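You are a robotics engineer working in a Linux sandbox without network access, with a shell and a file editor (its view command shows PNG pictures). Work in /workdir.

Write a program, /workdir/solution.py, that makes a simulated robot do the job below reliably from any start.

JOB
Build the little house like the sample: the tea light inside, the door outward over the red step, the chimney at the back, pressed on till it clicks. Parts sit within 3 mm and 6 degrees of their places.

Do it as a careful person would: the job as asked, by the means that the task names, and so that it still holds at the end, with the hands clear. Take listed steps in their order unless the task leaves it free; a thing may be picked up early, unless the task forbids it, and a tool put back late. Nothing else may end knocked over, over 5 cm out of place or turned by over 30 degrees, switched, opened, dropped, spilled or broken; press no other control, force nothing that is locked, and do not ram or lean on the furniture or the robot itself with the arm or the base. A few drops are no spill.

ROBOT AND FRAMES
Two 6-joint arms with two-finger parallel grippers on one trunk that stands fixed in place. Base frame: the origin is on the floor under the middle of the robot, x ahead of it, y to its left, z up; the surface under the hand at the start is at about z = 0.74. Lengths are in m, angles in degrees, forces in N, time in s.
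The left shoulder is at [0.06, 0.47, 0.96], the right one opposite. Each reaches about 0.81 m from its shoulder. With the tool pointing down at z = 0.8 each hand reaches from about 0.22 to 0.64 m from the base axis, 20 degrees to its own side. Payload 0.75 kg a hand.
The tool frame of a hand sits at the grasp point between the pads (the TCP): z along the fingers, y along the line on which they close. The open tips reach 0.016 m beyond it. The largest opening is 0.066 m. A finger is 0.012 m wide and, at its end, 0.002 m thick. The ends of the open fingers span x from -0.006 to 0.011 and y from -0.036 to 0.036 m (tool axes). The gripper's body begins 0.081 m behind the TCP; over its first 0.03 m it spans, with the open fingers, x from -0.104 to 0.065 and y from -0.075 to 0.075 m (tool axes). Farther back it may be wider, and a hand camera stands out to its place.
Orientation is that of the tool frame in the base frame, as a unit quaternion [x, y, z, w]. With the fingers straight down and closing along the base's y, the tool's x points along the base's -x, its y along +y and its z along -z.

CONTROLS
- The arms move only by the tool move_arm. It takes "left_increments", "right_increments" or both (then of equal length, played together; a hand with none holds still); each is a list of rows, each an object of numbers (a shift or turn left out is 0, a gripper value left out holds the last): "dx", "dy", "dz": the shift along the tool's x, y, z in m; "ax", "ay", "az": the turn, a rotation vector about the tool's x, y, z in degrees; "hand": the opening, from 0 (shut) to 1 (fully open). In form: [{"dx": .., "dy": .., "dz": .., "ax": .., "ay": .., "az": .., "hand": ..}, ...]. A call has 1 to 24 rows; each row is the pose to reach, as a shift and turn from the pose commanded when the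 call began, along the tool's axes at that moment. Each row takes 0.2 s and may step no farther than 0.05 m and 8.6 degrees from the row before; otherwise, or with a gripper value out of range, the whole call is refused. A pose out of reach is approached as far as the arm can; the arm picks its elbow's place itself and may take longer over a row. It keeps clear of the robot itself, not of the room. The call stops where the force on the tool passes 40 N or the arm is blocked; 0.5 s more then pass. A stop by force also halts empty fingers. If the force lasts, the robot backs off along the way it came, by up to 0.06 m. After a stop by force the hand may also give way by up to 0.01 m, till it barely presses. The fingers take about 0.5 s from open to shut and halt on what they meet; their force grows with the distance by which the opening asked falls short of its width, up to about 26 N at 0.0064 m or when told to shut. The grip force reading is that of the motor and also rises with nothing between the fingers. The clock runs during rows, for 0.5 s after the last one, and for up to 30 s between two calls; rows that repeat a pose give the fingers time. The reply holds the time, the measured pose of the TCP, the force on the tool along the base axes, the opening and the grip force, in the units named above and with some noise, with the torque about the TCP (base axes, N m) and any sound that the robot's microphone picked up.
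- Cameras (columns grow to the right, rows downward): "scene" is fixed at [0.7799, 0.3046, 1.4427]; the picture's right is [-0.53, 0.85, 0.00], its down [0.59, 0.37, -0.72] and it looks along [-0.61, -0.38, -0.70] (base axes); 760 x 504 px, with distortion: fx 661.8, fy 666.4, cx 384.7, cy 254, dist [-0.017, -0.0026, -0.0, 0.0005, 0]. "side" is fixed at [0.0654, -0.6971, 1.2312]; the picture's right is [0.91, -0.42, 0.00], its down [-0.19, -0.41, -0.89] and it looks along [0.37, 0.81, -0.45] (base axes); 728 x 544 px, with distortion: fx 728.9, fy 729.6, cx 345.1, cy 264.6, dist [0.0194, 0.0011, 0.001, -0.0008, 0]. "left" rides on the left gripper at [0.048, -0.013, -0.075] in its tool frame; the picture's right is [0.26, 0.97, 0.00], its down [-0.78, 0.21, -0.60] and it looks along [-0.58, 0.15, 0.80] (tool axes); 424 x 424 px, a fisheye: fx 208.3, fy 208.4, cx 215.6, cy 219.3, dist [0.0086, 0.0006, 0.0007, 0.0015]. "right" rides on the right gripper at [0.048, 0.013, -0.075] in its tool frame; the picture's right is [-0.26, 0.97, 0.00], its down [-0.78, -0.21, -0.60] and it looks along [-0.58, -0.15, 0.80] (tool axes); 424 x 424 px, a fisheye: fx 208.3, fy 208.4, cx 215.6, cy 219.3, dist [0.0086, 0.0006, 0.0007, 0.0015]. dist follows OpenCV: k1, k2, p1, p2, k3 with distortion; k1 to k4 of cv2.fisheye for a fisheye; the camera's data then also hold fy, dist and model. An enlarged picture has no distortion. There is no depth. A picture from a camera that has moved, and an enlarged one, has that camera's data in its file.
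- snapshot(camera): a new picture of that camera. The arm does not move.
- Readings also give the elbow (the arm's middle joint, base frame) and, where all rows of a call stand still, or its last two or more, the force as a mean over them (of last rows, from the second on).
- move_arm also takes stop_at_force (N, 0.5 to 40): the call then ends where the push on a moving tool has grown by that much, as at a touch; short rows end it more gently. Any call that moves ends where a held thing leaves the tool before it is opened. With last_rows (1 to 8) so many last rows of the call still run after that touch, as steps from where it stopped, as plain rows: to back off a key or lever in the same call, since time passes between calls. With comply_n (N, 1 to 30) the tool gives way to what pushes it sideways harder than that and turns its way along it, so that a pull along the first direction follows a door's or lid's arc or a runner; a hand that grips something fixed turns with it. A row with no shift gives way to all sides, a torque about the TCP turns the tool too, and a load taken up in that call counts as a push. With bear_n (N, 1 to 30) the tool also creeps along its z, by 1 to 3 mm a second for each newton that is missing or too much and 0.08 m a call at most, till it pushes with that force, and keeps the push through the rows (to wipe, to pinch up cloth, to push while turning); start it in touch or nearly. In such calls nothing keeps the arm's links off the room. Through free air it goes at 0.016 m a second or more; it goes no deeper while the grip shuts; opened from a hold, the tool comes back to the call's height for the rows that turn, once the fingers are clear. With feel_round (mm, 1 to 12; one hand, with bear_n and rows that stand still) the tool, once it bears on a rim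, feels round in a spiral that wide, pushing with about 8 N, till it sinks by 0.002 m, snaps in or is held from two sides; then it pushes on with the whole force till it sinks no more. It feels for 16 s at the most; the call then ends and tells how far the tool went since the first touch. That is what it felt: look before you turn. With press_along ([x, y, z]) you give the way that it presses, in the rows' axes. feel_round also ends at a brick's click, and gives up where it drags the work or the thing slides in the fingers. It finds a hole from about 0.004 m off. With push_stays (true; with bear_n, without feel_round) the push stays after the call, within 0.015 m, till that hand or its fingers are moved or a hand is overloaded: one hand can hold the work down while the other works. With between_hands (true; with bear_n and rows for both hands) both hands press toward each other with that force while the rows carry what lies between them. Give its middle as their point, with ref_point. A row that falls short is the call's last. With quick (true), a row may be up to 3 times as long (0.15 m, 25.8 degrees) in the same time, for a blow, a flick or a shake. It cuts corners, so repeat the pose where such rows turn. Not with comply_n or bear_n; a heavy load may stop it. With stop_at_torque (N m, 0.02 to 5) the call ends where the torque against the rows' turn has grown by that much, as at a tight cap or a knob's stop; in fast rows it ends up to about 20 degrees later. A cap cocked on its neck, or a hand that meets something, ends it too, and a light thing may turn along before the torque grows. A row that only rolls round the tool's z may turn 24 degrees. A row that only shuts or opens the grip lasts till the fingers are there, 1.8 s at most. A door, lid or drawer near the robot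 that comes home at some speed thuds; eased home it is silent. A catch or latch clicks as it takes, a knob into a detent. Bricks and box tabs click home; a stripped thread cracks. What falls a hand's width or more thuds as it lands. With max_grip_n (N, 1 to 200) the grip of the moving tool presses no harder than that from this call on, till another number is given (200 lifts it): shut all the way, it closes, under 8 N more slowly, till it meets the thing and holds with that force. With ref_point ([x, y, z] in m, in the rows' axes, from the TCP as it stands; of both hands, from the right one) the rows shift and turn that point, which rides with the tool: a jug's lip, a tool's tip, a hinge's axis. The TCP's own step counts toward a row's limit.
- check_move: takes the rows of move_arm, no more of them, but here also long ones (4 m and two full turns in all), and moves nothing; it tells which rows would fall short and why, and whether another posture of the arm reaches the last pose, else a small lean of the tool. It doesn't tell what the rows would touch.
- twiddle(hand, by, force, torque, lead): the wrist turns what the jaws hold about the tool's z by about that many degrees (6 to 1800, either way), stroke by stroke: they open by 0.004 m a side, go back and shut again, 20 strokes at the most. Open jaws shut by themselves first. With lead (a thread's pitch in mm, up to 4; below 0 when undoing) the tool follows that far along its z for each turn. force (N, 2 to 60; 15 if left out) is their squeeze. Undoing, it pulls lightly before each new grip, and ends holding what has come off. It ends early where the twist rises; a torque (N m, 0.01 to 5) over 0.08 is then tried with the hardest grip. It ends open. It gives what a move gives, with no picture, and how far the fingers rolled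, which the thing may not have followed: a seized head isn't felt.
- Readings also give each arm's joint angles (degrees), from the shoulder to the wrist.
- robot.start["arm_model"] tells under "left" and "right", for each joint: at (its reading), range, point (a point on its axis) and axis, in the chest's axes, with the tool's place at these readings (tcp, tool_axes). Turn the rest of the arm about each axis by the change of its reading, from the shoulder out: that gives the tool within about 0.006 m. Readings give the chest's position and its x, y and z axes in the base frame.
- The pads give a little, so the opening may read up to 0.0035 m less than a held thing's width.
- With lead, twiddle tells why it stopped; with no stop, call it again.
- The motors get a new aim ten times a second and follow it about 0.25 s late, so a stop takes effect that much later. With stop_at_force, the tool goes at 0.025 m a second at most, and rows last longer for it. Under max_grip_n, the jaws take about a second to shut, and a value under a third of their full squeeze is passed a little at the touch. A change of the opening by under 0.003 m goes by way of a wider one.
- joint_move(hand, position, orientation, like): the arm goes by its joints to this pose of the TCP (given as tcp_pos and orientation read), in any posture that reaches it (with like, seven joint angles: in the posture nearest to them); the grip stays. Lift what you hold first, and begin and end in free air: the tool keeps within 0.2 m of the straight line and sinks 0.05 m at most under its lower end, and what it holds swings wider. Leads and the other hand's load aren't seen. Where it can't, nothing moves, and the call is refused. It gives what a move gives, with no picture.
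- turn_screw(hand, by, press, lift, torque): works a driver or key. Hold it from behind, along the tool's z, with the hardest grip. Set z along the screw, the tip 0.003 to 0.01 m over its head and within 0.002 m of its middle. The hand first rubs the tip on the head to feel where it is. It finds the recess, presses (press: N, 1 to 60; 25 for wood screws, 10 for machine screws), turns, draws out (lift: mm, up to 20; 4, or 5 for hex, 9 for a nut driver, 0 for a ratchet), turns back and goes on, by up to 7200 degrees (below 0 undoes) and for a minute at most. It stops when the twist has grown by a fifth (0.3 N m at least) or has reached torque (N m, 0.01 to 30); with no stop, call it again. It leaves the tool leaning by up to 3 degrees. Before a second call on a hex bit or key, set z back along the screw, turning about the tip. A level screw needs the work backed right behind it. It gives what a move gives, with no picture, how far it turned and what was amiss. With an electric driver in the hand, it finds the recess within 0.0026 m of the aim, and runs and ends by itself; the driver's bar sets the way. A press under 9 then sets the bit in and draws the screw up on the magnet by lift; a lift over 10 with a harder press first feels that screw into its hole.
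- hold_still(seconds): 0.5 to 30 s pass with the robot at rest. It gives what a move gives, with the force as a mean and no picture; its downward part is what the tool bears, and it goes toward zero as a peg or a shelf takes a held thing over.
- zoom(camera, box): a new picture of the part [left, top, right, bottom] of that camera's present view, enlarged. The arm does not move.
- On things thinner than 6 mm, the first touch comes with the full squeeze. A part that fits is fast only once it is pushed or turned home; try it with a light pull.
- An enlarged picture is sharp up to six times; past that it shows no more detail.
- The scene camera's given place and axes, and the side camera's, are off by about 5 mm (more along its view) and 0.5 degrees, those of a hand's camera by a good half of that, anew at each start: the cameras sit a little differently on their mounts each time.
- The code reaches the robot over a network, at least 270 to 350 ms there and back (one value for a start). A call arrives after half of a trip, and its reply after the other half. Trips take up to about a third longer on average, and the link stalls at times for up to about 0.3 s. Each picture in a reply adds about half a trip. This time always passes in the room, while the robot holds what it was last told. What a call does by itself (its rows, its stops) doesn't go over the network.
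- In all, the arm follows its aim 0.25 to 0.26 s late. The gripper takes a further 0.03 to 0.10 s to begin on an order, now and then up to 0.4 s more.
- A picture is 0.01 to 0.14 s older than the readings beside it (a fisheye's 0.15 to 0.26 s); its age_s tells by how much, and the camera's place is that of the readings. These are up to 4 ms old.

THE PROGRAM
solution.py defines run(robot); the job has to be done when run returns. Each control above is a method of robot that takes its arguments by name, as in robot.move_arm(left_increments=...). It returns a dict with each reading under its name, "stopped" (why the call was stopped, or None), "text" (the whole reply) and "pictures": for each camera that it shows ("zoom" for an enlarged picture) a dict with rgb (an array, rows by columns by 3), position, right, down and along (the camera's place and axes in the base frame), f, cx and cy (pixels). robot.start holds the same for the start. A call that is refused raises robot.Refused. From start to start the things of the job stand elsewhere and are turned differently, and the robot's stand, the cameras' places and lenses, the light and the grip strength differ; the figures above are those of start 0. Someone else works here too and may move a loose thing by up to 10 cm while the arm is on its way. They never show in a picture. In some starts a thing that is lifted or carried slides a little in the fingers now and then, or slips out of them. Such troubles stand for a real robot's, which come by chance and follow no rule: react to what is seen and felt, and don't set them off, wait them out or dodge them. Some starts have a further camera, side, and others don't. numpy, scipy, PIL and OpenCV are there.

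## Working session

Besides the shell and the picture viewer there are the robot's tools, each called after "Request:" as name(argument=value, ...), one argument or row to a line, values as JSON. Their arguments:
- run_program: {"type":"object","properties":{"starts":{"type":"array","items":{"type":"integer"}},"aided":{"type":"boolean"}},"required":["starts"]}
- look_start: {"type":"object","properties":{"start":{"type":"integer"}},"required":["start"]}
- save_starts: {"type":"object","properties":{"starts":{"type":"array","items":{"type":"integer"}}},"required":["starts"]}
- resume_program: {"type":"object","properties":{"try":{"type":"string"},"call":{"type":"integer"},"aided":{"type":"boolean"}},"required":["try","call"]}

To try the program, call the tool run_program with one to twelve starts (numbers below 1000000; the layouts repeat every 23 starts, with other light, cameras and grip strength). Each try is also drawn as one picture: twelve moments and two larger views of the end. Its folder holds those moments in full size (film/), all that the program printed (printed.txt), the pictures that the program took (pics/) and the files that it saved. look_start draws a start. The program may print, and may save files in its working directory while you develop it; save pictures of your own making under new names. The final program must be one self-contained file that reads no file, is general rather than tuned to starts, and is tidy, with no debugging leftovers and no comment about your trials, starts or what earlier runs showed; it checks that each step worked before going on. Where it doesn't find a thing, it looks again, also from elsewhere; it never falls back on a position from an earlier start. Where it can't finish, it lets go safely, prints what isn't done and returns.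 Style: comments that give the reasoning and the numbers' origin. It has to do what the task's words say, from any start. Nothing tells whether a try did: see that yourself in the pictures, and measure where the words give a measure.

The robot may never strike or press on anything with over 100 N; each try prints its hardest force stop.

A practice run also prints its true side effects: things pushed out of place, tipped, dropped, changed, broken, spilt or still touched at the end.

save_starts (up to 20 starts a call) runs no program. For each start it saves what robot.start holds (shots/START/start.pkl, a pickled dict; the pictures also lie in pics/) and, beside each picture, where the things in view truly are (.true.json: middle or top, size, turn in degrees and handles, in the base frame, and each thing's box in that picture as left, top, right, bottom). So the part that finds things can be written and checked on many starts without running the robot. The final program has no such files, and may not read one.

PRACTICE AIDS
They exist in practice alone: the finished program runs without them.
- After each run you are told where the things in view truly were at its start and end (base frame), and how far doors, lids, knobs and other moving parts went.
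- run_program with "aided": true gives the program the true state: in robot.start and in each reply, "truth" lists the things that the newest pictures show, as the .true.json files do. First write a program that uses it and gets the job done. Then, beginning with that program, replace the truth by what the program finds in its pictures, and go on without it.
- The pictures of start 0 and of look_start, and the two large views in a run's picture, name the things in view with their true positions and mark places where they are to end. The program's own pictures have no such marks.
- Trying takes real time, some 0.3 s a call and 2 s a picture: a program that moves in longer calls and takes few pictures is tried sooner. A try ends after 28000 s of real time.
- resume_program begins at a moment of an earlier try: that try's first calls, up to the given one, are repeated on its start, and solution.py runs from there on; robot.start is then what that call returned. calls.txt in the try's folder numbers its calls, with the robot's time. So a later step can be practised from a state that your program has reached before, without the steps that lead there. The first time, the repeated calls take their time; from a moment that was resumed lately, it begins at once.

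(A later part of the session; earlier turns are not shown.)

View /workdir/dev/m.png

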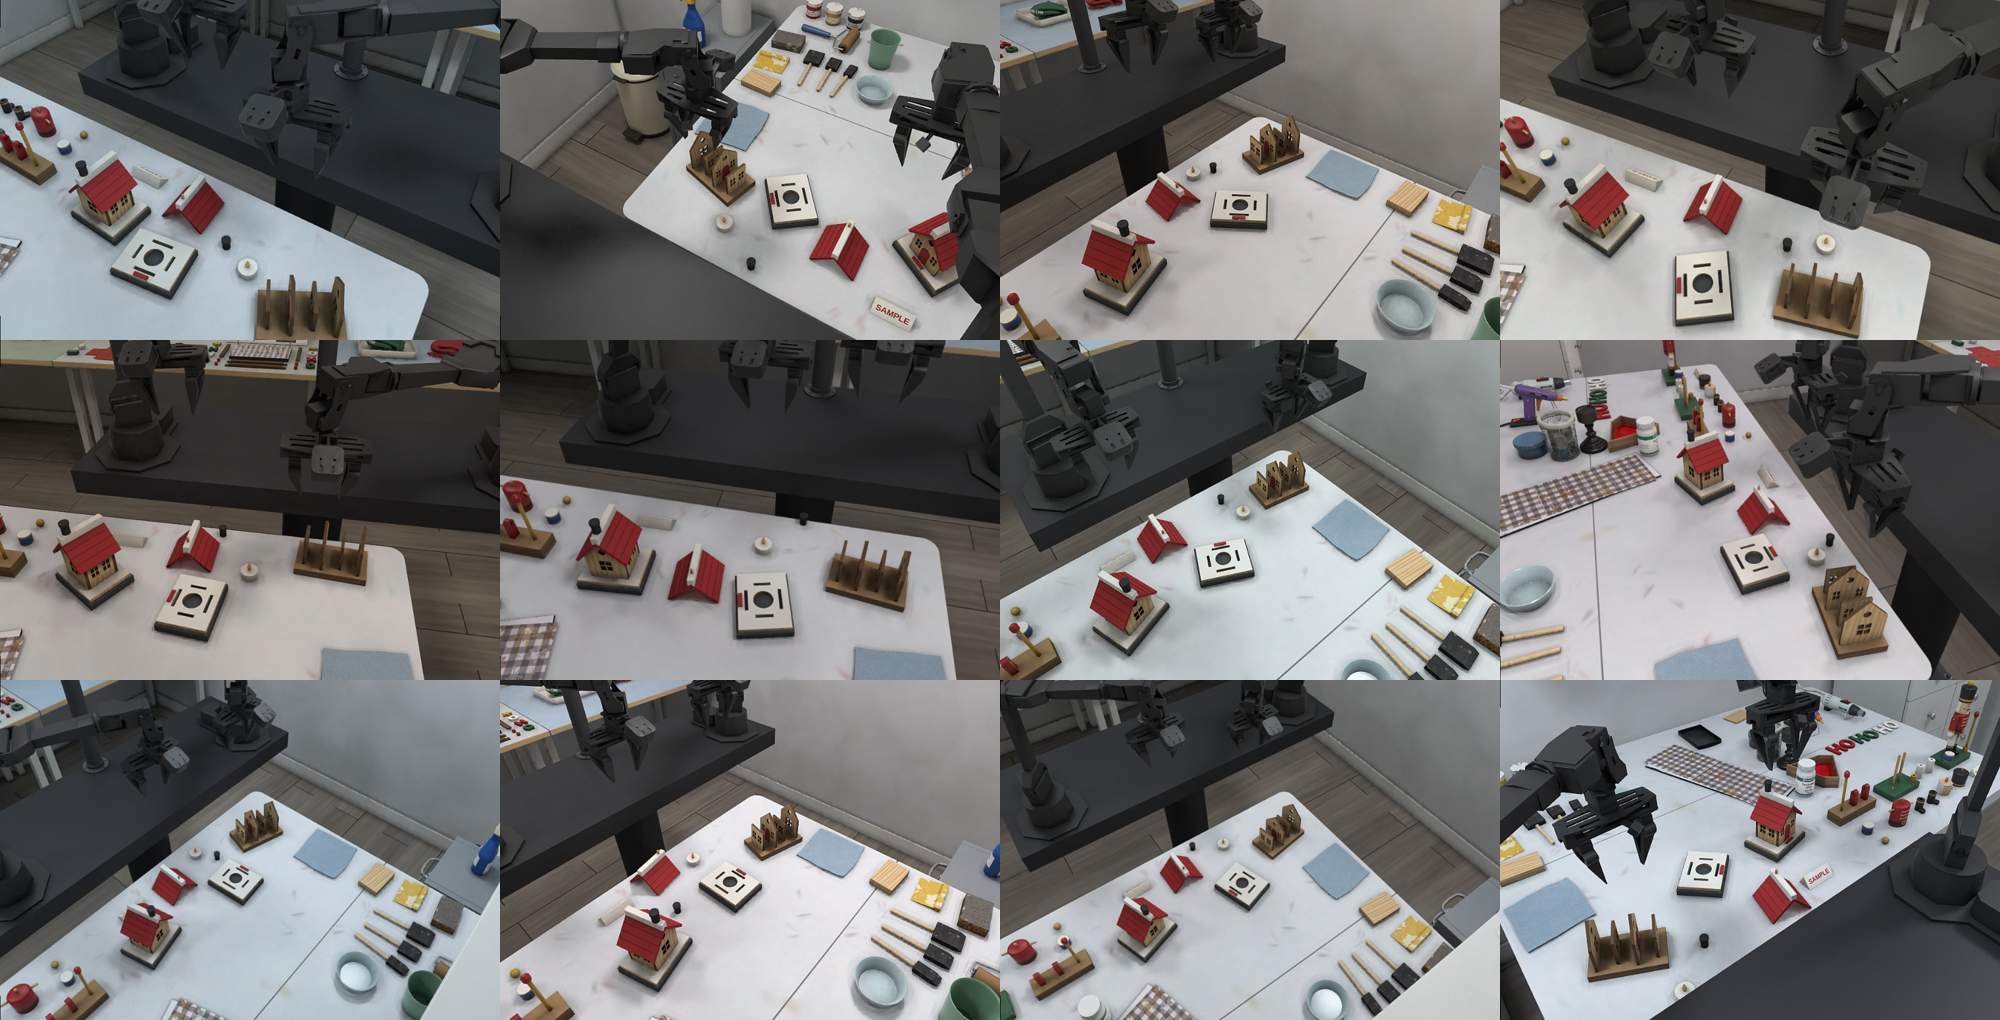

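```bash
cd /workdir; cat > dev/summ2.py <<'E'
import json,pickle,glob,numpy as np
for s in range(23):
    th={}
    for c in ['scene','side','left','right']:
        try: t=json.load(open(f'shots/{s}/pics/000_{c}.true.json'))['things']
        except Exception as e: continue
        for x in t: th[(x['name'],tuple(x['centre']))]=x
    h=[x for x in th.values() if x['name']=='parts holder'][0]
    a=np.radians(h['yaw']);R=np.array([[np.cos(a),np.sin(a)],[-np.sin(a),np.cos(a)]])
    o=[]
    for x in th.values():
        if 'gable' in x['name'] or 'wall' in x['name']:
            p=R@(np.array(x['centre'][:2])-h['centre'][:2])
            o.append((round(p[0]*1000),round(p[1]*1000),x['name'][:4],(x['yaw']-h['yaw'])%360))
    g=lambda n:[x['centre'][:2]+[x['yaw']] for x in th.values() if x['name']==n]
    print(s,sorted(o),'light',g('battery tea light'),'chim',g('chimney'),'sample',g('finished house'),'card',g('sample card'))
    print('     others',[ (x['name'],x['centre']) for x in th.values() if x['name'] not in ('house base','battery tea light','door gable','window gable','side wall','house roof','chimney','parts holder','finished house','sample card')])
E
python3 dev/summ2.py
cat > solution.py <<'E'
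import numpy as np, pickle
def run(robot):
    print(robot.start.keys())
    tr=robot.start['truth']
    print(tr)
    print([m for m in dir(robot) if not m.startswith('_')])
    for cam in ['scene','side']:
        p=robot.start['pictures'][cam]
        things=tr if isinstance(tr,list) else tr.get('things',tr)
        for t in things:
            if t['name'] in ('house base','battery tea light','house roof','chimney','parts holder','finished house'):
                c=np.array(t['centre'])
                if t['name']=='parts holder': c[2]+=0.04
                d=c-p['position'];z=d@p['along']
                u=p['cx']+p['f']*(d@p['right'])/z;v=p['cy']+p['f']*(d@p['down'])/z
                r=max(t['size'])*0.65*p['f']/z+8
                try:
                    o=robot.zoom(camera=cam,box=[int(u-r),int(v-r),int(u+r),int(v+r)])
                    z=o['pictures']['zoom']
                    print(cam,t['name'],[int(u-r),int(v-r),int(u+r),int(v+r)],{a:(b if a!='rgb' else b.shape) for a,b in z.items()},o['text'])
                except robot.Refused as e: print('ref',e)
E
```

```text
0 [(-57, 0, 'wind', 90.0), (-19, 0, 'side', 90.0), (19, 1, 'door', 90.0), (56, 1, 'side', 90.0)] light [[0.388, 0.056, -8.0]] chim [[0.363, -0.01, -73.0]] sample [[0.425, -0.259, -92.0]] card [[0.299, -0.265, -90.0]]
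     others [('blue rag', [0.589, 0.266, 0.743])]
1 [(-58, 0, 'wind', 90.0), (-19, 0, 'side', 90.0), (19, 0, 'door', 90.0), (57, 1, 'side', 90.0)] light [[0.31, -0.027, -67.0]] chim [[0.252, -0.126, 35.0]] sample [[0.447, -0.451, -125.0]] card [[0.299, -0.415, -90.0]]
     others [('staff', [0.425, -0.637, 0.817]), ('blue rag', [0.589, 0.116, 0.743]), ('decoupage glue jar', [0.583, -0.652, 0.788]), ('nutcracker arm', [0.425, -0.685, 0.78]), ('toy drum', [0.34, -0.65, 0.752])]
2 [(-58, 0, 'wind', 90.0), (-20, 0, 'side', 90.0), (19, 0, 'door', 90.0), (57, 0, 'side', 90.0)] light [[0.391, -0.101, 87.0]] chim [[0.415, -0.051, 65.0]] sample [[0.523, -0.408, -74.0]] card [[0.399, -0.365, -90.0]]
     others [('blue rag', [0.689, 0.166, 0.743])]
3 [(-57, 0, 'wind', 90.0), (-18, 0, 'side', 90.0), (19, 0, 'door', 90.0), (57, 0, 'side', 90.0)] light [[0.297, 0.159, -121.0]] chim [[0.329, 0.09, -14.0]] sample [[0.429, -0.276, -99.0]] card [[0.299, -0.265, -90.0]]
     others [('blue rag', [0.589, 0.266, 0.743])]
4 [(-57, 0, 'wind', 90.0), (-19, 0, 'side', 90.0), (19, -1, 'door', 90.0), (57, -1, 'side', 90.0)] light [[0.362, -0.121, -97.0]] chim [[0.243, -0.204, 133.0]] sample [[0.43, -0.435, -121.0]] card [[0.299, -0.415, -90.0]]
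     others [('blue rag', [0.589, 0.116, 0.743])]
5 [(-57, 0, 'wind', 90.0), (-19, 1, 'side', 90.0), (19, 0, 'door', 90.0), (56, 0, 'side', 90.0)] light [[0.326, -0.063, 139.0]] chim [[0.231, 0.012, 12.0]] sample [[0.449, -0.341, -85.0]] card [[0.299, -0.315, -90.0]]
     others []
6 [(-57, 0, 'wind', 90.0), (-19, 0, 'side', 90.0), (19, -1, 'door', 90.0), (57, -1, 'side', 90.0)] light [[0.369, -0.127, -102.0]] chim [[0.293, -0.147, 177.0]] sample [[0.457, -0.504, -70.0]] card [[0.299, -0.465, -90.0]]
     others [('blue rag', [0.589, 0.066, 0.743]), ('staff', [0.425, -0.687, 0.817]), ('toy drum', [0.34, -0.7, 0.752]), ('hat bobble', [0.28, -0.7, 0.749]), ('nutcracker arm', [0.425, -0.735, 0.78])]
7 [(-57, 0, 'wind', 90.0), (-19, 0, 'side', 90.0), (19, -1, 'door', 90.0), (57, -1, 'side', 90.0)] light [[0.355, 0.001, -109.0]] chim [[0.306, -0.035, -2.0]] sample [[0.52, -0.331, -69.0]] card [[0.349, -0.315, -90.0]]
     others [('blue rag', [0.639, 0.216, 0.743])]
8 [(-57, -1, 'wind', 90.0), (-20, 0, 'side', 90.0), (19, 0, 'door', 90.0), (56, 0, 'side', 90.0)] light [[0.285, -0.006, -63.0]] chim [[0.344, 0.029, 91.0]] sample [[0.415, -0.294, -76.0]] card [[0.299, -0.265, -90.0]]
     others [('blue rag', [0.589, 0.266, 0.743])]
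9 [(-57, 0, 'wind', 90.0), (-19, 0, 'side', 90.0), (20, 0, 'door', 90.0), (58, 0, 'side', 90.0)] light [[0.414, -0.071, -100.0]] chim [[0.512, -0.214, -169.0]] sample [[0.574, -0.326, -75.0]] card [[0.399, -0.315, -90.0]]
     others []
10 [(-57, 0, 'wind', 90.0), (-19, 0, 'side', 90.0), (19, 0, 'door', 90.0), (57, 0, 'side', 90.0)] light [[0.408, -0.064, -39.0]] chim [[0.361, -0.15, -88.0]] sample [[0.546, -0.402, -70.0]] card [[0.399, -0.365, -90.0]]
     others [('blue rag', [0.689, 0.166, 0.743])]
11 [(-57, -1, 'wind', 90.0), (-19, -1, 'side', 90.0), (19, 0, 'door', 90.0), (57, 0, 'side', 90.0)] light [[0.234, 0.042, 146.0]] chim [[0.306, -0.049, -107.0]] sample [[0.462, -0.377, -76.0]] card [[0.299, -0.365, -90.0]]
     others [('blue rag', [0.589, 0.166, 0.743]), ('staff', [0.425, -0.587, 0.817]), ('toy drum', [0.34, -0.6, 0.752])]
12 [(-56, 1, 'wind', 90.0), (-18, 0, 'side', 90.0), (19, 0, 'door', 90.0), (57, -1, 'side', 90.0)] light [[0.306, -0.056, -178.0]] chim [[0.298, -0.147, -42.0]] sample [[0.464, -0.329, -116.0]] card [[0.349, -0.315, -90.0]]
     others [('blue rag', [0.639, 0.216, 0.743])]
13 [(-57, -1, 'wind', 90.0), (-19, -1, 'side', 90.0), (19, 0, 'door', 90.0), (57, 0, 'side', 90.0)] light [[0.368, -0.09, -60.0]] chim [[0.367, 0.004, -101.0]] sample [[0.516, -0.255, -114.0]] card [[0.349, -0.315, -90.0]]
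     others [('blue rag', [0.639, 0.216, 0.743])]
14 [(-57, 0, 'wind', 90.0), (-19, 0, 'side', 90.0), (19, -1, 'door', 90.0), (57, 0, 'side', 90.0)] light [[0.273, 0.04, 54.0]] chim [[0.407, -0.1, -13.0]] sample [[0.468, -0.261, -55.0]] card [[0.299, -0.265, -90.0]]
     others [('blue rag', [0.589, 0.266, 0.743])]
15 [(-57, 0, 'wind', 90.0), (-19, 0, 'side', 90.0), (19, 0, 'door', 90.0), (57, 0, 'side', 90.0)] light [[0.27, 0.006, 110.0]] chim [[0.266, -0.132, -33.0]] sample [[0.452, -0.276, -93.0]] card [[0.299, -0.365, -90.0]]
     others [('blue rag', [0.589, 0.166, 0.743])]
16 [(-57, 0, 'wind', 90.0), (-19, 0, 'side', 90.0), (19, 1, 'door', 90.0), (57, 0, 'side', 90.0)] light [[0.285, 0.006, 157.0]] chim [[0.338, -0.03, -110.0]] sample [[0.474, -0.339, -83.0]] card [[0.299, -0.315, -90.0]]
     others [('blue rag', [0.589, 0.216, 0.743])]
17 [(-58, 0, 'wind', 90.0), (-19, 0, 'side', 90.0), (19, -1, 'door', 90.0), (56, -1, 'side', 90.0)] light [[0.41, -0.052, 66.0]] chim [[0.434, -0.124, -57.0]] sample [[0.559, -0.333, -107.0]] card [[0.399, -0.365, -90.0]]
     others [('staff', [0.525, -0.587, 0.817])]
18 [(-57, 0, 'wind', 90.0), (-19, 0, 'side', 90.0), (19, 0, 'door', 90.0), (56, 0, 'side', 90.0)] light [[0.284, -0.217, -35.0]] chim [[0.417, -0.275, -89.0]] sample [[0.463, -0.439, -115.0]] card [[0.299, -0.465, -90.0]]
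     others [('blue rag', [0.589, 0.066, 0.743])]
19 [(-57, 0, 'wind', 90.0), (-19, 0, 'side', 90.0), (19, 1, 'door', 90.0), (56, 0, 'side', 90.0)] light [[0.304, 0.021, -55.0]] chim [[0.304, -0.039, 87.0]] sample [[0.421, -0.333, -89.0]] card [[0.299, -0.315, -90.0]]
     others [('blue rag', [0.589, 0.216, 0.743])]
20 [(-57, 0, 'wind', 90.0), (-19, 0, 'side', 90.0), (19, 0, 'door', 90.0), (57, 1, 'side', 90.0)] light [[0.449, -0.065, 6.0]] chim [[0.446, -0.206, -20.0]] sample [[0.569, -0.441, -92.0]] card [[0.449, -0.415, -90.0]]
     others []
21 [(-57, 0, 'wind', 90.0), (-19, 0, 'side', 90.0), (19, 0, 'door', 90.0), (57, 0, 'side', 90.0)] light [[0.376, -0.129, -139.0]] chim [[0.388, -0.188, 36.0]] sample [[0.488, -0.431, -83.0]] card [[0.349, -0.415, -90.0]]
     others [('staff', [0.475, -0.637, 0.817]), ('toy drum', [0.39, -0.65, 0.752]), ('nutcracker arm', [0.475, -0.685, 0.78]), ('hat bobble', [0.33, -0.65, 0.749]), ('decoupage glue lid', [0.633, -0.652, 0.832])]
22 [(-57, 0, 'wind', 90.0), (-19, 0, 'side', 90.0), (18, 0, 'door', 90.0), (57, 0, 'side', 90.0)] light [[0.312, -0.146, -77.0]] chim [[0.371, -0.274, 162.0]] sample [[0.515, -0.416, -123.0]] card [[0.349, -0.415, -90.0]]
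     others [('staff', [0.475, -0.637, 0.817]), ('blue rag', [0.639, 0.116, 0.743]), ('decoupage glue lid', [0.633, -0.652, 0.832]), ('toy drum', [0.39, -0.65, 0.752]), ('nutcracker arm', [0.475, -0.685, 0.78])]
```

Request:
run_program(
  starts=[1],
  aided=true,
)

```text
start 1: the program ran to its end; ended at 6 s after 12 calls; force stops 0; side effects: none; picture: runs/003_start1/film.png
truly, at the start (base frame, m): house base middle [0.433, -0.13, 0.754], turned -144.0 degrees; battery tea light middle [0.31, -0.027, 0.758], turned -67.0 degrees; door gable middle [0.414, 0.034, 0.801], turned -17.0 degrees; window gable middle [0.436, 0.107, 0.801], turned -17.0 degrees; side wall middle [0.425, 0.07, 0.782], turned -17.0 degrees; side wall middle [0.403, -0.003, 0.782], turned -17.0 degrees; house roof middle [0.372, -0.276, 0.777], turned -91.0 degrees; chimney middle [0.252, -0.126, 0.752], turned 35.0 degrees; parts holder middle [0.419, 0.052, 0.748], turned -107.0 degrees; finished house middle [0.447, -0.451, 0.823], turned -125.0 degrees; sample card middle [0.299, -0.415, 0.752], turned -90.0 degrees; staff middle [0.425, -0.637, 0.817], turned -90.0 degrees; blue rag middle [0.589, 0.116, 0.743], its own corners [[0.507, 0.186, 0.743], [0.519, 0.039, 0.743], [0.665, 0.047, 0.746], [0.654, 0.194, 0.743]], 100% lying open; decoupage glue jar middle [0.583, -0.652, 0.788], turned -110.0 degrees; nutcracker arm middle [0.425, -0.685, 0.78], turned -90.0 degrees; toy drum middle [0.34, -0.65, 0.752], turned -90.0 degrees
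truly, at the end (base frame, m): house base middle [0.433, -0.13, 0.754], turned -144.0 degrees; battery tea light middle [0.31, -0.027, 0.758], turned -67.0 degrees; door gable middle [0.414, 0.034, 0.801], turned -17.0 degrees; window gable middle [0.436, 0.107, 0.801], turned -17.0 degrees; side wall middle [0.425, 0.07, 0.782], turned -17.0 degrees; side wall middle [0.403, -0.003, 0.782], turned -17.0 degrees; house roof middle [0.372, -0.276, 0.777], turned -91.0 degrees; chimney middle [0.252, -0.126, 0.752], turned 35.0 degrees; parts holder middle [0.419, 0.052, 0.748], turned -107.0 degrees; finished house middle [0.447, -0.451, 0.823], turned -125.0 degrees; sample card middle [0.299, -0.415, 0.752], turned -90.0 degrees; staff middle [0.425, -0.637, 0.817], turned -90.0 degrees; blue rag middle [0.589, 0.116, 0.743], its own corners [[0.507, 0.186, 0.743], [0.519, 0.039, 0.743], [0.665, 0.047, 0.746], [0.654, 0.194, 0.743]], 100% lying open; decoupage glue jar middle [0.583, -0.652, 0.788], turned -110.0 degrees; nutcracker arm middle [0.425, -0.685, 0.78], turned -90.0 degrees; toy drum middle [0.34, -0.65, 0.752], turned -90.0 degrees
, cx and cy of its own
scene chimney [362, 364, 401, 403] {'position': array([-0.1223, -0.3409,  1.5681]), 'right': array([ 0.4905, -0.8715,  0.    ]), 'down': array([-0.6773, -0.3812, -0.6293]), 'along': array([ 0.5484,  0.3086, -0.7772]), 'f': 8600.5, 'cx': 421.7, 'cy': -1420.5, 'age_s': 0.03, 'rgb': (505, 760, 3)} 13.00 times; it has an f, cx and cy of its own
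scene parts holder [264, 166, 406, 308] {'position': array([-0.1223, -0.3409,  1.5681]), 'right': array([ 0.4905, -0.8715,  0.    ]), 'down': array([-0.6773, -0.3812, -0.6293]), 'along': array([ 0.5484,  0.3086, -0.7772]), 'f': 2365.0, 'cx': 557.8, 'cy': 312.7, 'age_s': 0.035, 'rgb': (505, 760, 3)} 3.57 times; it has an f, cx and cy of its own
ref 765 is not a number from 0 to 760
side house base [189, 317, 348, 476] {'position': array([0.9471, 0.1665, 1.4023]), 'right': array([-0.362 ,  0.9322,  0.    ]), 'down': array([ 0.5687,  0.2208, -0.7924]), 'along': array([-0.7386, -0.2868, -0.6101]), 'f': 2496.0, 'cx': 626.0, 'cy': -179.2, 'age_s': 0.053, 'rgb': (543, 728, 3)} 3.43 times; it has an f, cx and cy of its own
side battery tea light [357, 321, 411, 375] {'position': array([0.9471, 0.1665, 1.4023]), 'right': array([-0.362 ,  0.9322,  0.    ]), 'down': array([ 0.5687,  0.2208, -0.7924]), 'along': array([-0.7386, -0.2868, -0.6101]), 'f': 7340.0, 'cx': -28.2, 'cy': -567.5, 'age_s': 0.035, 'rgb': (543, 728, 3)} 10.08 times; it has an f, cx and cy of its own
side house roof [126, 261, 244, 378] {'position': array([0.9471, 0.1665, 1.4023]), 'right': array([-0.362 ,  0.9322,  0.    ]), 'down': array([ 0.5687,  0.2208, -0.7924]), 'along': array([-0.7386, -0.2868, -0.6101]), 'f': 3387.3, 'cx': 1106.8, 'cy': 16.7, 'age_s': 0.038, 'rgb': (543, 728, 3)} 4.65 times; it has an f, cx and cy of its own
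side chimney [310, 285, 349, 324] {'position': array([0.9471, 0.1665, 1.4023]), 'right': array([-0.362 ,  0.9322,  0.    ]), 'down': array([ 0.5687,  0.2208, -0.7924]), 'along': array([-0.7386, -0.2868, -0.6101]), 'f': 10140.0, 'cx': 581.5, 'cy': -283.2, 'age_s': 0.041, 'rgb': (543, 728, 3)} 13.92 times; it has an f, cx and cy of its own
side parts holder [325, 314, 519, 508] {'position': array([0.9471, 0.1665, 1.4023]), 'right': array([-0.362 ,  0.9322,  0.    ]), 'down': array([ 0.5687,  0.2208, -0.7924]), 'along': array([-0.7386, -0.2868, -0.6101]), 'f': 2047.4, 'cx': 147.9, 'cy': -138.5, 'age_s': 0.03, 'rgb': (543, 728, 3)} 2.81 times; it has an f, cx and cy of its own
ref -69 is not a number from 0 to 728
```

```bash
cd /workdir; ls -R runs/003_start1 | head -60; head -c 3000 runs/003_start1/printed.txt; cat runs/003_start1/calls.txt; cat > dev/mont.py <<'E'
import sys
from PIL import Image, ImageDraw
def mont(files,out,cols=3,W=640):
    ims=[Image.open(f).convert('RGB') for f in files]
    H=max(int(i.size[1]*W/i.size[0]) for i in ims)
    rows=(len(ims)+cols-1)//cols
    m=Image.new('RGB',(W*cols,H*rows))
    for k,(i,f) in enumerate(zip(ims,files)):
        j=i.resize((W,int(i.size[1]*W/i.size[0])),Image.LANCZOS)
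        ImageDraw.Draw(j).text((3,3),'/'.join(f.split('/')[-3:]),fill=(255,0,255))
        m.paste(j,((k%cols)*W,(k//cols)*H))
    m.save(out)
if __name__=='__main__':
    mont(sys.argv[3:],'/workdir/dev/m.png',int(sys.argv[1]),int(sys.argv[2]))
E
python3 dev/mont.py 3 660 $(ls runs/003_start1/pics/*zoom*.png)
```

```text
runs/003_start1:
calls.txt
film
film.png
pics
printed.txt
solution.py

runs/003_start1/film:
00_0s.png
01_0s.png
02_0s.png
03_5s.png
04_5s.png
05_5s.png
06_5s.png
07_5s.png
08_5s.png
09_6s.png
10_6s.png
11_6s.png

runs/003_start1/pics:
000_left.json
000_left.png
000_right.json
000_right.png
000_scene.json
000_scene.png
000_side.json
000_side.png
001_zoom.json
001_zoom.png
002_zoom.json
002_zoom.png
003_zoom.json
003_zoom.png
004_zoom.json
004_zoom.png
005_zoom.json
005_zoom.png
006_zoom.json
006_zoom.png
007_zoom.json
007_zoom.png
008_zoom.json
008_zoom.png
009_zoom.json
009_zoom.png
010_zoom.json
010_zoom.png
dict_keys(['stopped', 'text', 'time_s', 'left_tcp_pos', 'left_orientation', 'left_wrist_force', 'left_moment', 'left_grip_width', 'left_grasp_force', 'left_joint angles', 'left_elbow', 'right_tcp_pos', 'right_orientation', 'right_wrist_force', 'right_moment', 'right_grip_width', 'right_grasp_force', 'right_joint angles', 'right_elbow', 'chest position', 'chest axes', 'truth', 'pictures', 'arm_model'])
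[{'name': 'house base', 'centre': [0.433, -0.13, 0.754], 'size': [0.13, 0.104, 0.029], 'yaw': -144.0, 'tilt': 0, 'foot_top_z': [0.74, 0.769]}, {'name': 'battery tea light', 'centre': [0.31, -0.027, 0.758], 'size': [0.037, 0.037, 0.036], 'yaw': -67.0, 'tilt': 0, 'foot_top_z': [0.74, 0.776]}, {'name': 'door gable', 'centre': [0.414, 0.034, 0.801], 'size': [0.076, 0.006, 0.106], 'yaw': -17.0, 'tilt': 0, 'foot_top_z': [0.748, 0.854]}, {'name': 'window gable', 'centre': [0.436, 0.107, 0.801], 'size': [0.076, 0.006, 0.106], 'yaw': -17.0, 'tilt': 0, 'foot_top_z': [0.748, 0.854]}, {'name': 'side wall', 'centre': [0.425, 0.07, 0.782], 'size': [0.057, 0.006, 0.067], 'yaw': -17.0, 'tilt': 0, 'foot_top_z': [0.748, 0.815]}, {'name': 'side wall', 'centre': [0.403, -0.003, 0.782], 'size': [0.057, 0.006, 0.067], 'yaw': -17.0, 'tilt': 0, 'foot_top_z': [0.748, 0.815]}, {'name': 'house roof', 'centre': [0.372, -0.276, 0.777], 'size': [0.1, 0.092, 0.075], 'yaw': -91.0, 'tilt': 0, 'foot_top_z': [0.74, 0.815]}, {'name': 'chimney', 'centre': [0.252, -0.126, 0.752], 'size': [0.019, 0.019, 0.024], 'yaw': 35.0, 'tilt': 0, 'foot_top_z': [0.74, 0.764]}, {'name': 'parts holder', 'centre': [0.419, 0.052, 0.748], 'size': [0.15, 0.09, 0.016], 'yaw': -107.0, 'tilt': 0, 'foot_top_z': [0.74, 0.756]}, {'name': 'finished house', 'centre': [0.447, -0.451, 0.823], 'size': [0.13, 0.104, 0.166], 'yaw': -125.0, 'tilt': 0, 'foot_top_z': [0.74, 0.906]}, {'name': 'sample card', 'centre': [0.299, -0.415, 0.752], 'size': [0.08, 0.036, 0.024], 'yaw': -90.0, 'tilt': 0, 'foot_top_z': [0.74, 0.764]}, {'name': 'staff', 'centre': [0.425, -0.637, 0.817], 'size': [0.015, 0.015, 0.139], 'yaw': -90.0, 'tilt': 0, 'foot_top_z': [0.748, 0.887]}, {'name': 'blue rag', 'centre': [0.589, 0.116, 0.743], 'corners': [[0.665, 0.047, 0.746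], [0.654, 0.194, 0.743], [0.507, 0.186, 0.743], [0.519, 0.039, 0.743]], 'top_z': 0.746, 'own_corners': [[0.507, 0.186, 0.743], [0.519, 0.039, 0.743], [0.665, 0.047, 0.746], [0.654, 0.194, 0.743]], 'lies_open': 1.0}, {'name': 'decoupage glue jar', 'centre': [0.583, -0.652, 0.788], 'size': [0.056, 0.056, 0.096], 'yaw': -110.0, 'tilt': 0, 'foot_top_z': [0.74, 0.836]}, {'name': 'nutcracker arm', 'centre': [0.425, -0.685, 0.78], 'size': [0.013, 0.018, 0.065], 'yaw': -90.0, 'tilt': 0, 'foot_top_z': [0.748, 0.813]}, {'name': 'toy drum', 'centre': [0.34, -0.65, 0.752], 'size': [0.03, 0.03, 0.024], 'yaw': -90.0, 'tilt': 0, 'foot_top_z': [0.74, 0.764]}]
['Refused', 'start']
scene house base [379, 227, 506, 354] {'position': array([-0.1223, -0.3409,  1.5681]), 'right': array([ 0.4905, -0.87151 0.2 s zoom
2 0.7 s zoom
3 1.3 s zoom
4 1.8 s zoom
5 2.3 s zoom
6 3.2 s zoom
7 3.7 s zoom
8 4.2 s zoom
9 4.8 s zoom
10 5.3 s zoom
```

View /workdir/dev/m.png

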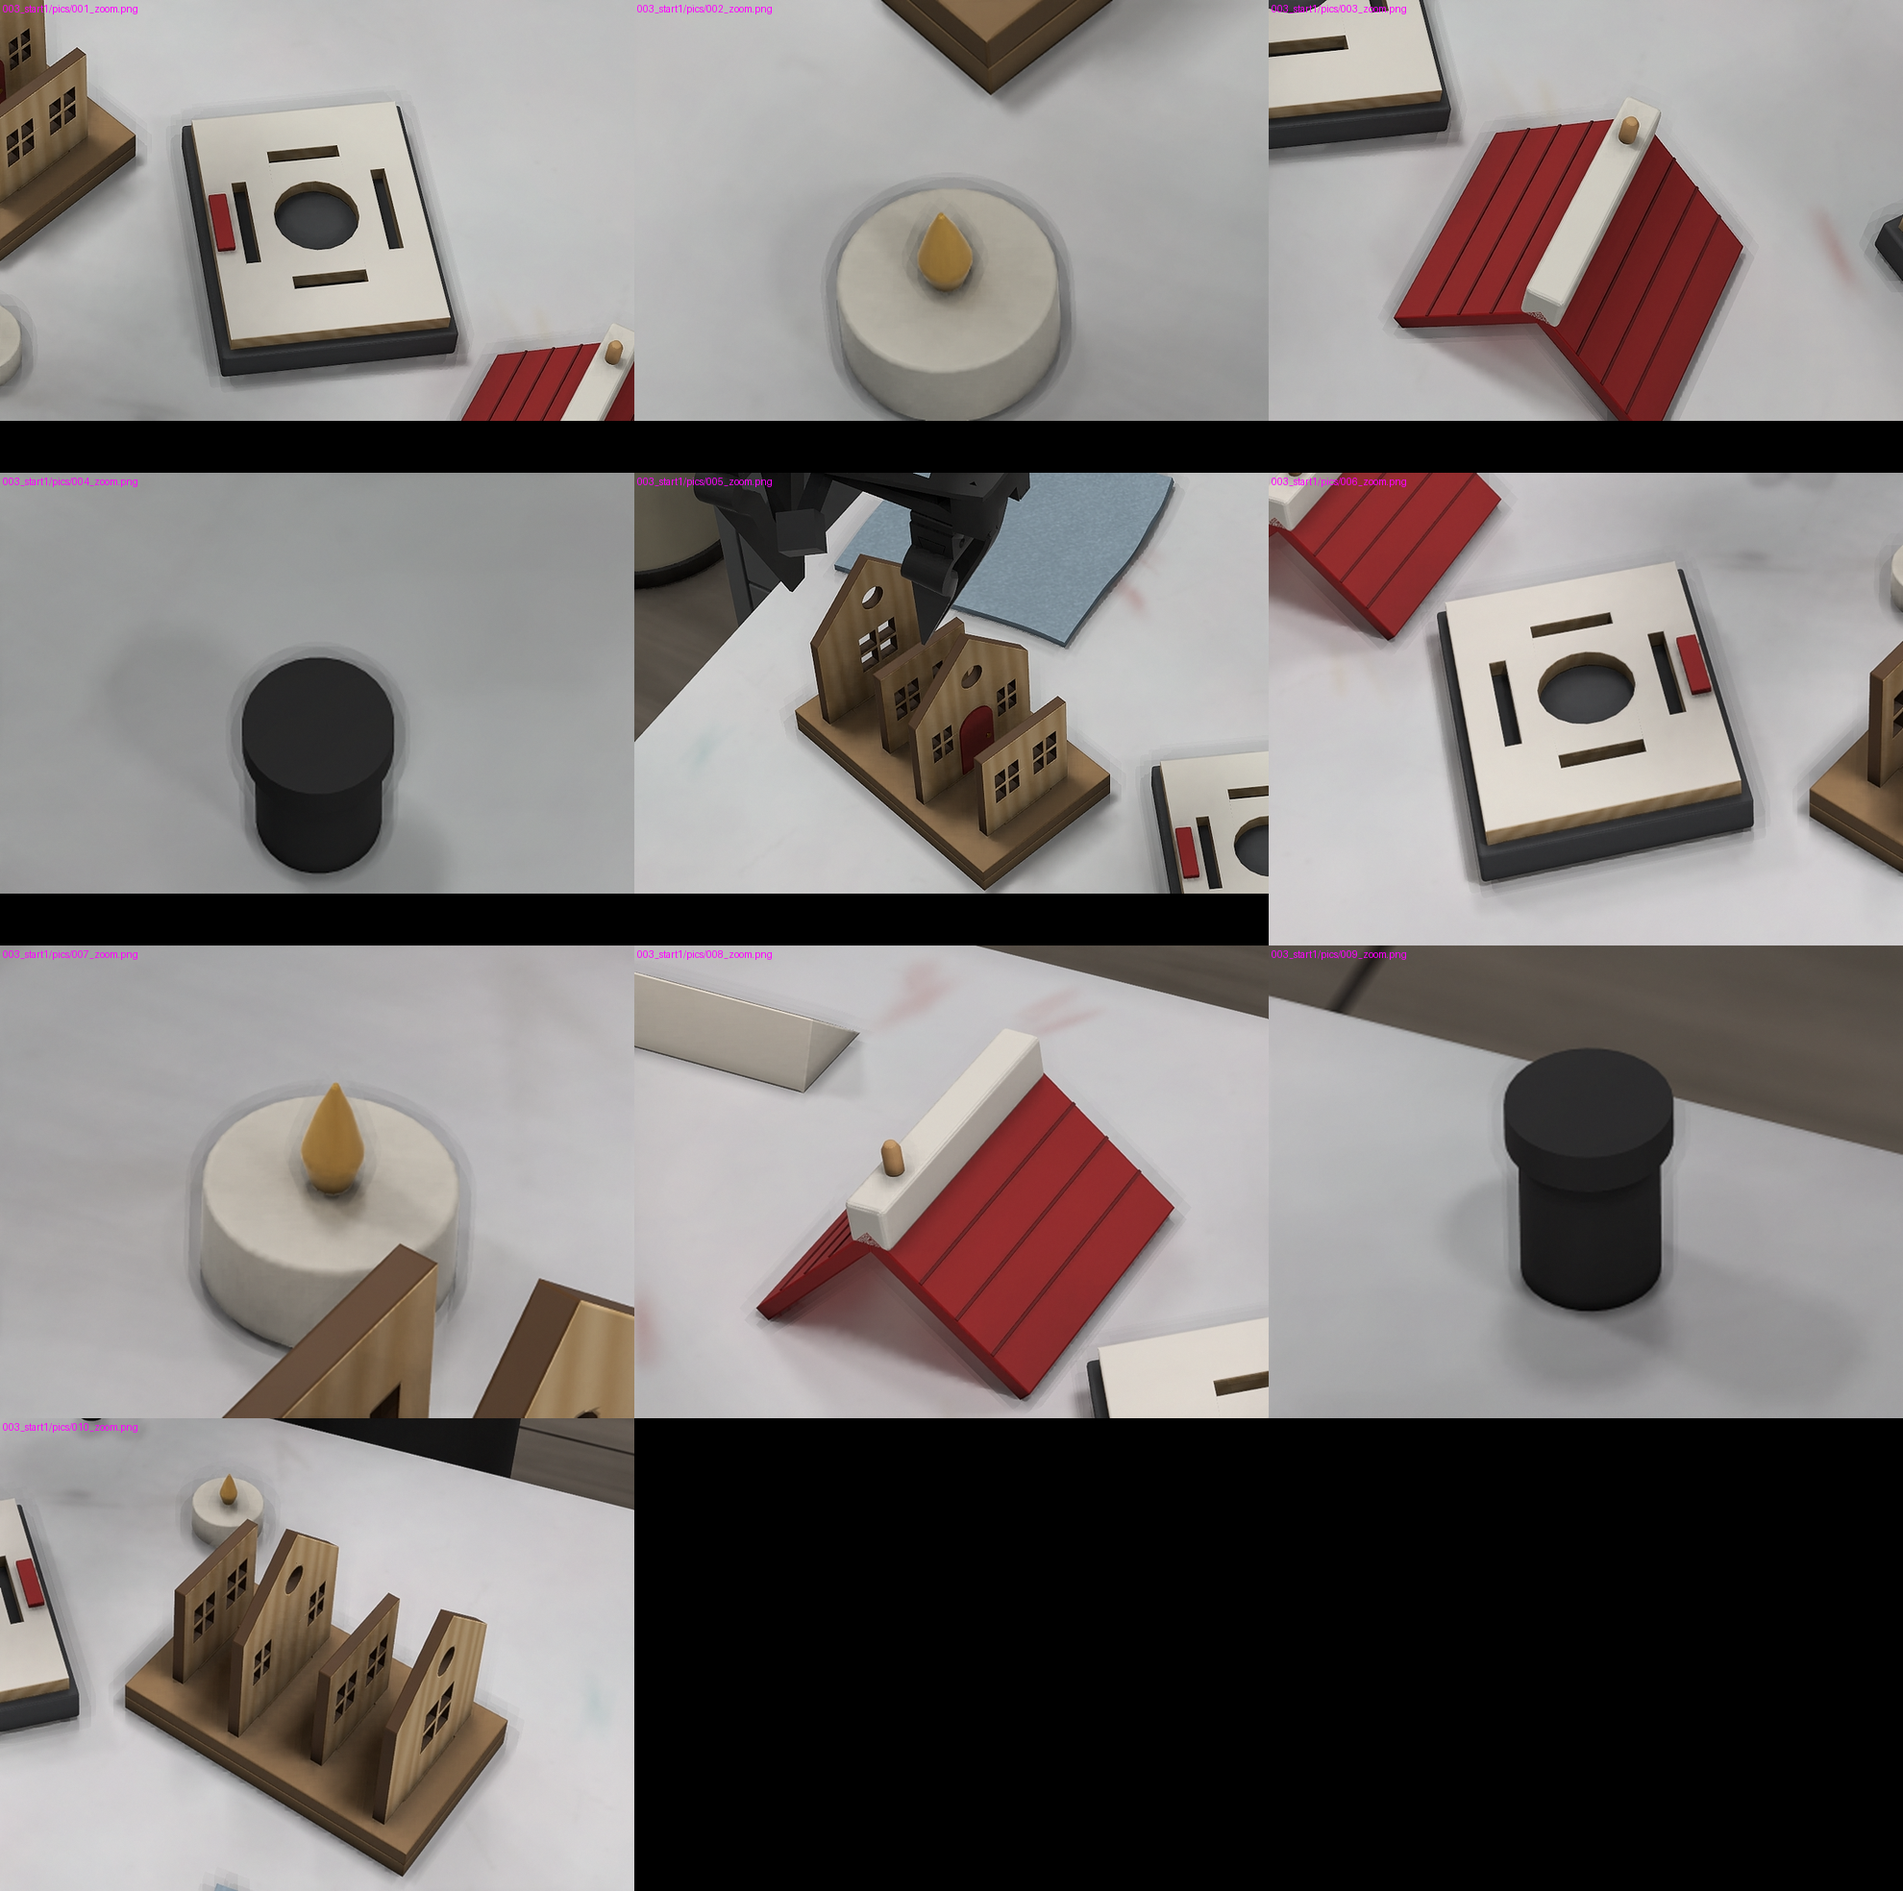

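```bash
cd /workdir; cat > dev/lib0.py <<'E'
import numpy as np, pickle, time
from scipy.spatial.transform import Rotation as Rot
DOWN=np.diag([-1.,1,-1])
def rz(a): return Rot.from_euler('z',a,degrees=True).as_matrix()
def ry(a): return Rot.from_euler('y',a,degrees=True).as_matrix()
def rx(a): return Rot.from_euler('x',a,degrees=True).as_matrix()
class Arm:
    def __init__(s,robot,side):
        s.r=robot;s.side=side;s.last=robot.start
        s.p,s.R=s.meas()
    def meas(s):
        return np.array(s.last[s.side+'_tcp_pos']),Rot.from_quat(s.last[s.side+'_orientation']).as_matrix()
    def go(s,p=None,R=None,hand=None,step=0.03,hold=0,quiet=False,**kw):
        p=s.p if p is None else np.array(p,float);R=s.R if R is None else R
        d=s.R.T@(p-s.p);w=Rot.from_matrix(s.R.T@R).as_rotvec(degrees=True)
        n=int(max(1,np.ceil(np.linalg.norm(d)/step),np.ceil(np.linalg.norm(w)/8)))
        if n+hold>24:
            s.go((p+s.p)/2,s.R@Rot.from_rotvec(w/2,degrees=True).as_matrix(),hand,step,0,True,**kw)
            return s.go(p,R,hand,step,hold,quiet,**kw)
        rows=[]
        for f in list(np.arange(1,n+1)/n)+[1]*hold:
            r=dict(zip(['dx','dy','dz','ax','ay','az'],map(float,np.r_[d,w]*f)))
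            if hand is not None: r['hand']=hand
            rows.append(r)
        s.last=s.r.move_arm(**{s.side+'_increments':rows},**kw)
        s.p,s.R=p,R
        mp,mR=s.meas()
        if not quiet: print(s.side,'t',s.last['time_s'],'cmd',p.round(4),'err',((mp-p)*1000).round(1),Rot.from_matrix(mR@R.T).as_rotvec(degrees=True).round(1),'F',s.last[s.side+'_wrist_force'],'w',s.last[s.side+'_grip_width'],s.last[s.side+'_grasp_force'],s.last[s.side+'_joint angles'],s.last['stopped'])
        return s.last
E
cat dev/lib0.py > solution.py; cat >> solution.py <<'E'
def run(robot):
    R=Arm(robot,'right');L=Arm(robot,'left')
    o=R.go([0.433,-0.13,0.93],DOWN)
    print(o['text']);print({k:v for k,v in o.items() if k not in('text','pictures','truth')},o['pictures'].keys(),'truth' in o)
    o=robot.snapshot(camera='right');print(o['text'],o.keys())
    o=robot.zoom(camera='right',box=[110,80,320,290]);print(o['text'],o.keys(),{a:(b if a!='rgb' else b.shape) for a,b in o['pictures']['zoom'].items()})
    R.go([0.433,-0.13,0.83])
    o=robot.snapshot(camera='right');print({a:(b if a!='rgb' else b.shape) for a,b in o['pictures']['right'].items()})
    o=robot.zoom(camera='right',box=[60,30,370,340]);print(o['text'],{a:(b if a!='rgb' else b.shape) for a,b in o['pictures']['zoom'].items()})
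    o=robot.zoom(camera='right',box=[130,60,270,200]);print(o['text'],{a:(b if a!='rgb' else b.shape) for a,b in o['pictures']['zoom'].items()})
    R.go(hand=0)
    o=robot.snapshot(camera='right')
    o=robot.zoom(camera='right',box=[110,80,320,290])
    o=robot.zoom(camera='scene',box=[290,120,600,330])
    o=robot.zoom(camera='side',box=[100,220,420,460])
    for ax in range(3):
        for d in [1,1,1,1,1,1,-1,-1,-1,-1,-1,-1,-1,-1,-1,-1,-1,-1,1,1,1,1,1,1]:
            R.go(R.p+np.eye(3)[ax]*d*0.001)
    o=robot.hold_still(seconds=2);print(o['text'])
    o=robot.check_move(right_increments=[dict(dx=-0.1),dict(dx=-0.15),dict(dx=-0.2)]);print(o['text'],o.keys())
E
```

```text
(no output)
```

Request:
run_program(
  starts=[1],
  aided=true,
)

```text
start 1: the program ran to its end; ended at 91 s after 86 calls; force stops 0; side effects: none; picture: runs/004_start1/film.png
truly, at the start (base frame, m): house base middle [0.433, -0.13, 0.754], turned -144.0 degrees; battery tea light middle [0.31, -0.027, 0.758], turned -67.0 degrees; door gable middle [0.414, 0.034, 0.801], turned -17.0 degrees; window gable middle [0.436, 0.107, 0.801], turned -17.0 degrees; side wall middle [0.425, 0.07, 0.782], turned -17.0 degrees; side wall middle [0.403, -0.003, 0.782], turned -17.0 degrees; house roof middle [0.372, -0.276, 0.777], turned -91.0 degrees; chimney middle [0.252, -0.126, 0.752], turned 35.0 degrees; parts holder middle [0.419, 0.052, 0.748], turned -107.0 degrees; finished house middle [0.447, -0.451, 0.823], turned -125.0 degrees; sample card middle [0.299, -0.415, 0.752], turned -90.0 degrees; staff middle [0.425, -0.637, 0.817], turned -90.0 degrees; blue rag middle [0.589, 0.116, 0.743], its own corners [[0.507, 0.186, 0.743], [0.519, 0.039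, 0.743], [0.665, 0.047, 0.746], [0.654, 0.194, 0.743]], 100% lying open; decoupage glue jar middle [0.583, -0.652, 0.788], turned -110.0 degrees; nutcracker arm middle [0.425, -0.685, 0.78], turned -90.0 degrees; toy drum middle [0.34, -0.65, 0.752], turned -90.0 degrees
truly, at the end (base frame, m): house base middle [0.433, -0.13, 0.754], turned -144.0 degrees; battery tea light middle [0.31, -0.027, 0.758], turned -67.0 degrees; door gable middle [0.414, 0.034, 0.801], turned -17.0 degrees; window gable middle [0.436, 0.107, 0.801], turned -17.0 degrees; side wall middle [0.425, 0.07, 0.782], turned -17.0 degrees; side wall middle [0.403, -0.003, 0.782], turned -17.0 degrees; house roof middle [0.372, -0.276, 0.777], turned -91.0 degrees; chimney middle [0.252, -0.126, 0.752], turned 35.0 degrees; parts holder middle [0.419, 0.052, 0.748], turned -107.0 degrees; blue rag middle [0.589, 0.116, 0.743], its own corners [[0.507, 0.186, 0.743], [0.519, 0.039, 0.743], [0.665, 0.047, 0.746], [0.654, 0.194, 0.743]], 100% lying open; finished house middle [0.447, -0.451, 0.823], turned -125.0 degrees; sample card middle [0.299, -0.415, 0.752], turned -90.0 degrees; pine shelf block middle [0.762, 0.125, 0.749], turned -94.0 degrees; narrow foam brush middle [0.863, -0.078, 0.745], turned -4.0 degrees
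7 [42.2, 38.9, 0.0, 76.5, -0.5, 64.5, 42.3] None
right t 79.2 cmd [ 0.433 -0.13   0.826] err [ 3.2 -1.1  1.6] [-0.3 -0.5  0.1] F [-0.4, -0.3, 0.4] w 0.0 26.4 [42.2, 38.9, 0.0, 76.5, -0.5, 64.4, 42.3] None
right t 80.3 cmd [ 0.433 -0.13   0.825] err [ 3.7 -0.7  2.3] [-0.1 -0.6  0.1] F [1.7, 1.0, 1.1] w 0.0 25.8 [42.2, 38.9, 0.0, 76.6, -0.5, 64.2, 42.3] None
right t 81.3 cmd [ 0.433 -0.13   0.824] err [ 3.5 -0.8  3.1] [-0.2 -0.6  0.1] F [-0.4, 0.3, 0.9] w 0.0 25.7 [42.2, 38.9, 0.0, 76.6, -0.5, 64.2, 42.3] None
right t 82.3 cmd [ 0.433 -0.13   0.825] err [ 3.4 -0.9  1.9] [-0.2 -0.6  0.1] F [0.2, 0.3, 0.5] w 0.0 25.8 [42.2, 38.9, 0.0, 76.6, -0.5, 64.2, 42.3] None
right t 83.4 cmd [ 0.433 -0.13   0.826] err [ 3.3 -1.   0.8] [-0.2 -0.6  0.1] F [-0.2, -0.6, 0.1] w 0.0 26.3 [42.2, 38.9, 0.0, 76.6, -0.5, 64.2, 42.3] None
right t 84.5 cmd [ 0.433 -0.13   0.827] err [ 3.  -1.2 -0.3] [-0.3 -0.3  0.1] F [0.1, 1.0, 0.6] w 0.0 25.9 [42.2, 38.9, 0.0, 76.6, -0.5, 64.3, 42.3] None
right t 85.7 cmd [ 0.433 -0.13   0.828] err [ 2.5 -1.7 -1.4] [-0.5 -0.3  0.1] F [-0.1, -0.2, -0.1] w 0.0 26.1 [42.2, 38.9, 0.0, 76.7, -0.5, 64.5, 42.3] None
right t 86.8 cmd [ 0.433 -0.13   0.829] err [ 1.6 -2.3 -2.4] [-0.6 -0.1  0.1] F [-0.5, -1.6, -0.5] w 0.0 25.5 [42.2, 38.9, 0.0, 76.7, -0.5, 64.7, 42.3] None
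right t 87.8 cmd [ 0.433 -0.13   0.83 ] err [ 1.2 -2.6 -3.3] [-0.7  0.   0.1] F [-0.1, -0.5, -0.8] w 0.0 25.8 [42.2, 38.9, 0.0, 76.6, -0.5, 64.9, 42.3] None
time_s: 90.7
left_tcp_pos: [0.3494, 0.0439, 0.9543]
left_orientation: [0.002, 1.0, 0.01, -0.009]
left_wrist_force: [-0.2, -0.2, 0.6]
left_mean force: [-0.13, 0.14, 0.03]
left_moment: [-0.02, 0.03, 0.02]
left_grip_width: 0.0658
left_grasp_force: 0.0
left_joint angles: [55.7, 35.0, 0.0, 58.4, 0.2, 88.1, 55.5]
left_elbow: [0.1837, 0.2874, 1.1711]
right_tcp_pos: [0.4343, -0.1325, 0.8269]
right_orientation: [-0.001, 1.0, -0.006, 0.0]
right_wrist_force: [-0.3, -0.5, -0.2]
right_mean force: [-0.4, -0.46, -0.27]
right_moment: [0.02, -0.01, 0.01]
right_grip_width: 0.0
right_grasp_force: 25.6
right_joint angles: [42.2, 38.9, 0.0, 76.6, -0.5, 64.9, 42.3]
right_elbow: [0.2337, -0.3116, 1.1547]
chest position: [-0.0003, 0.0002, 0.96]
chest axes: [[1.0, 0.0, 0.0], [0.0, 1.0, 0.0], [0.0, 0.0, 1.0]]
right hand would fall short: row 2, 3 (row 2: joint 2 at its end (1 is at the shoulder); short by 0.029 m and 0.0 degrees; no clear posture reaches the last pose from here) dict_keys(['stopped', 'text', 'right hand would fall short', 'truth', 'pictures'])
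```

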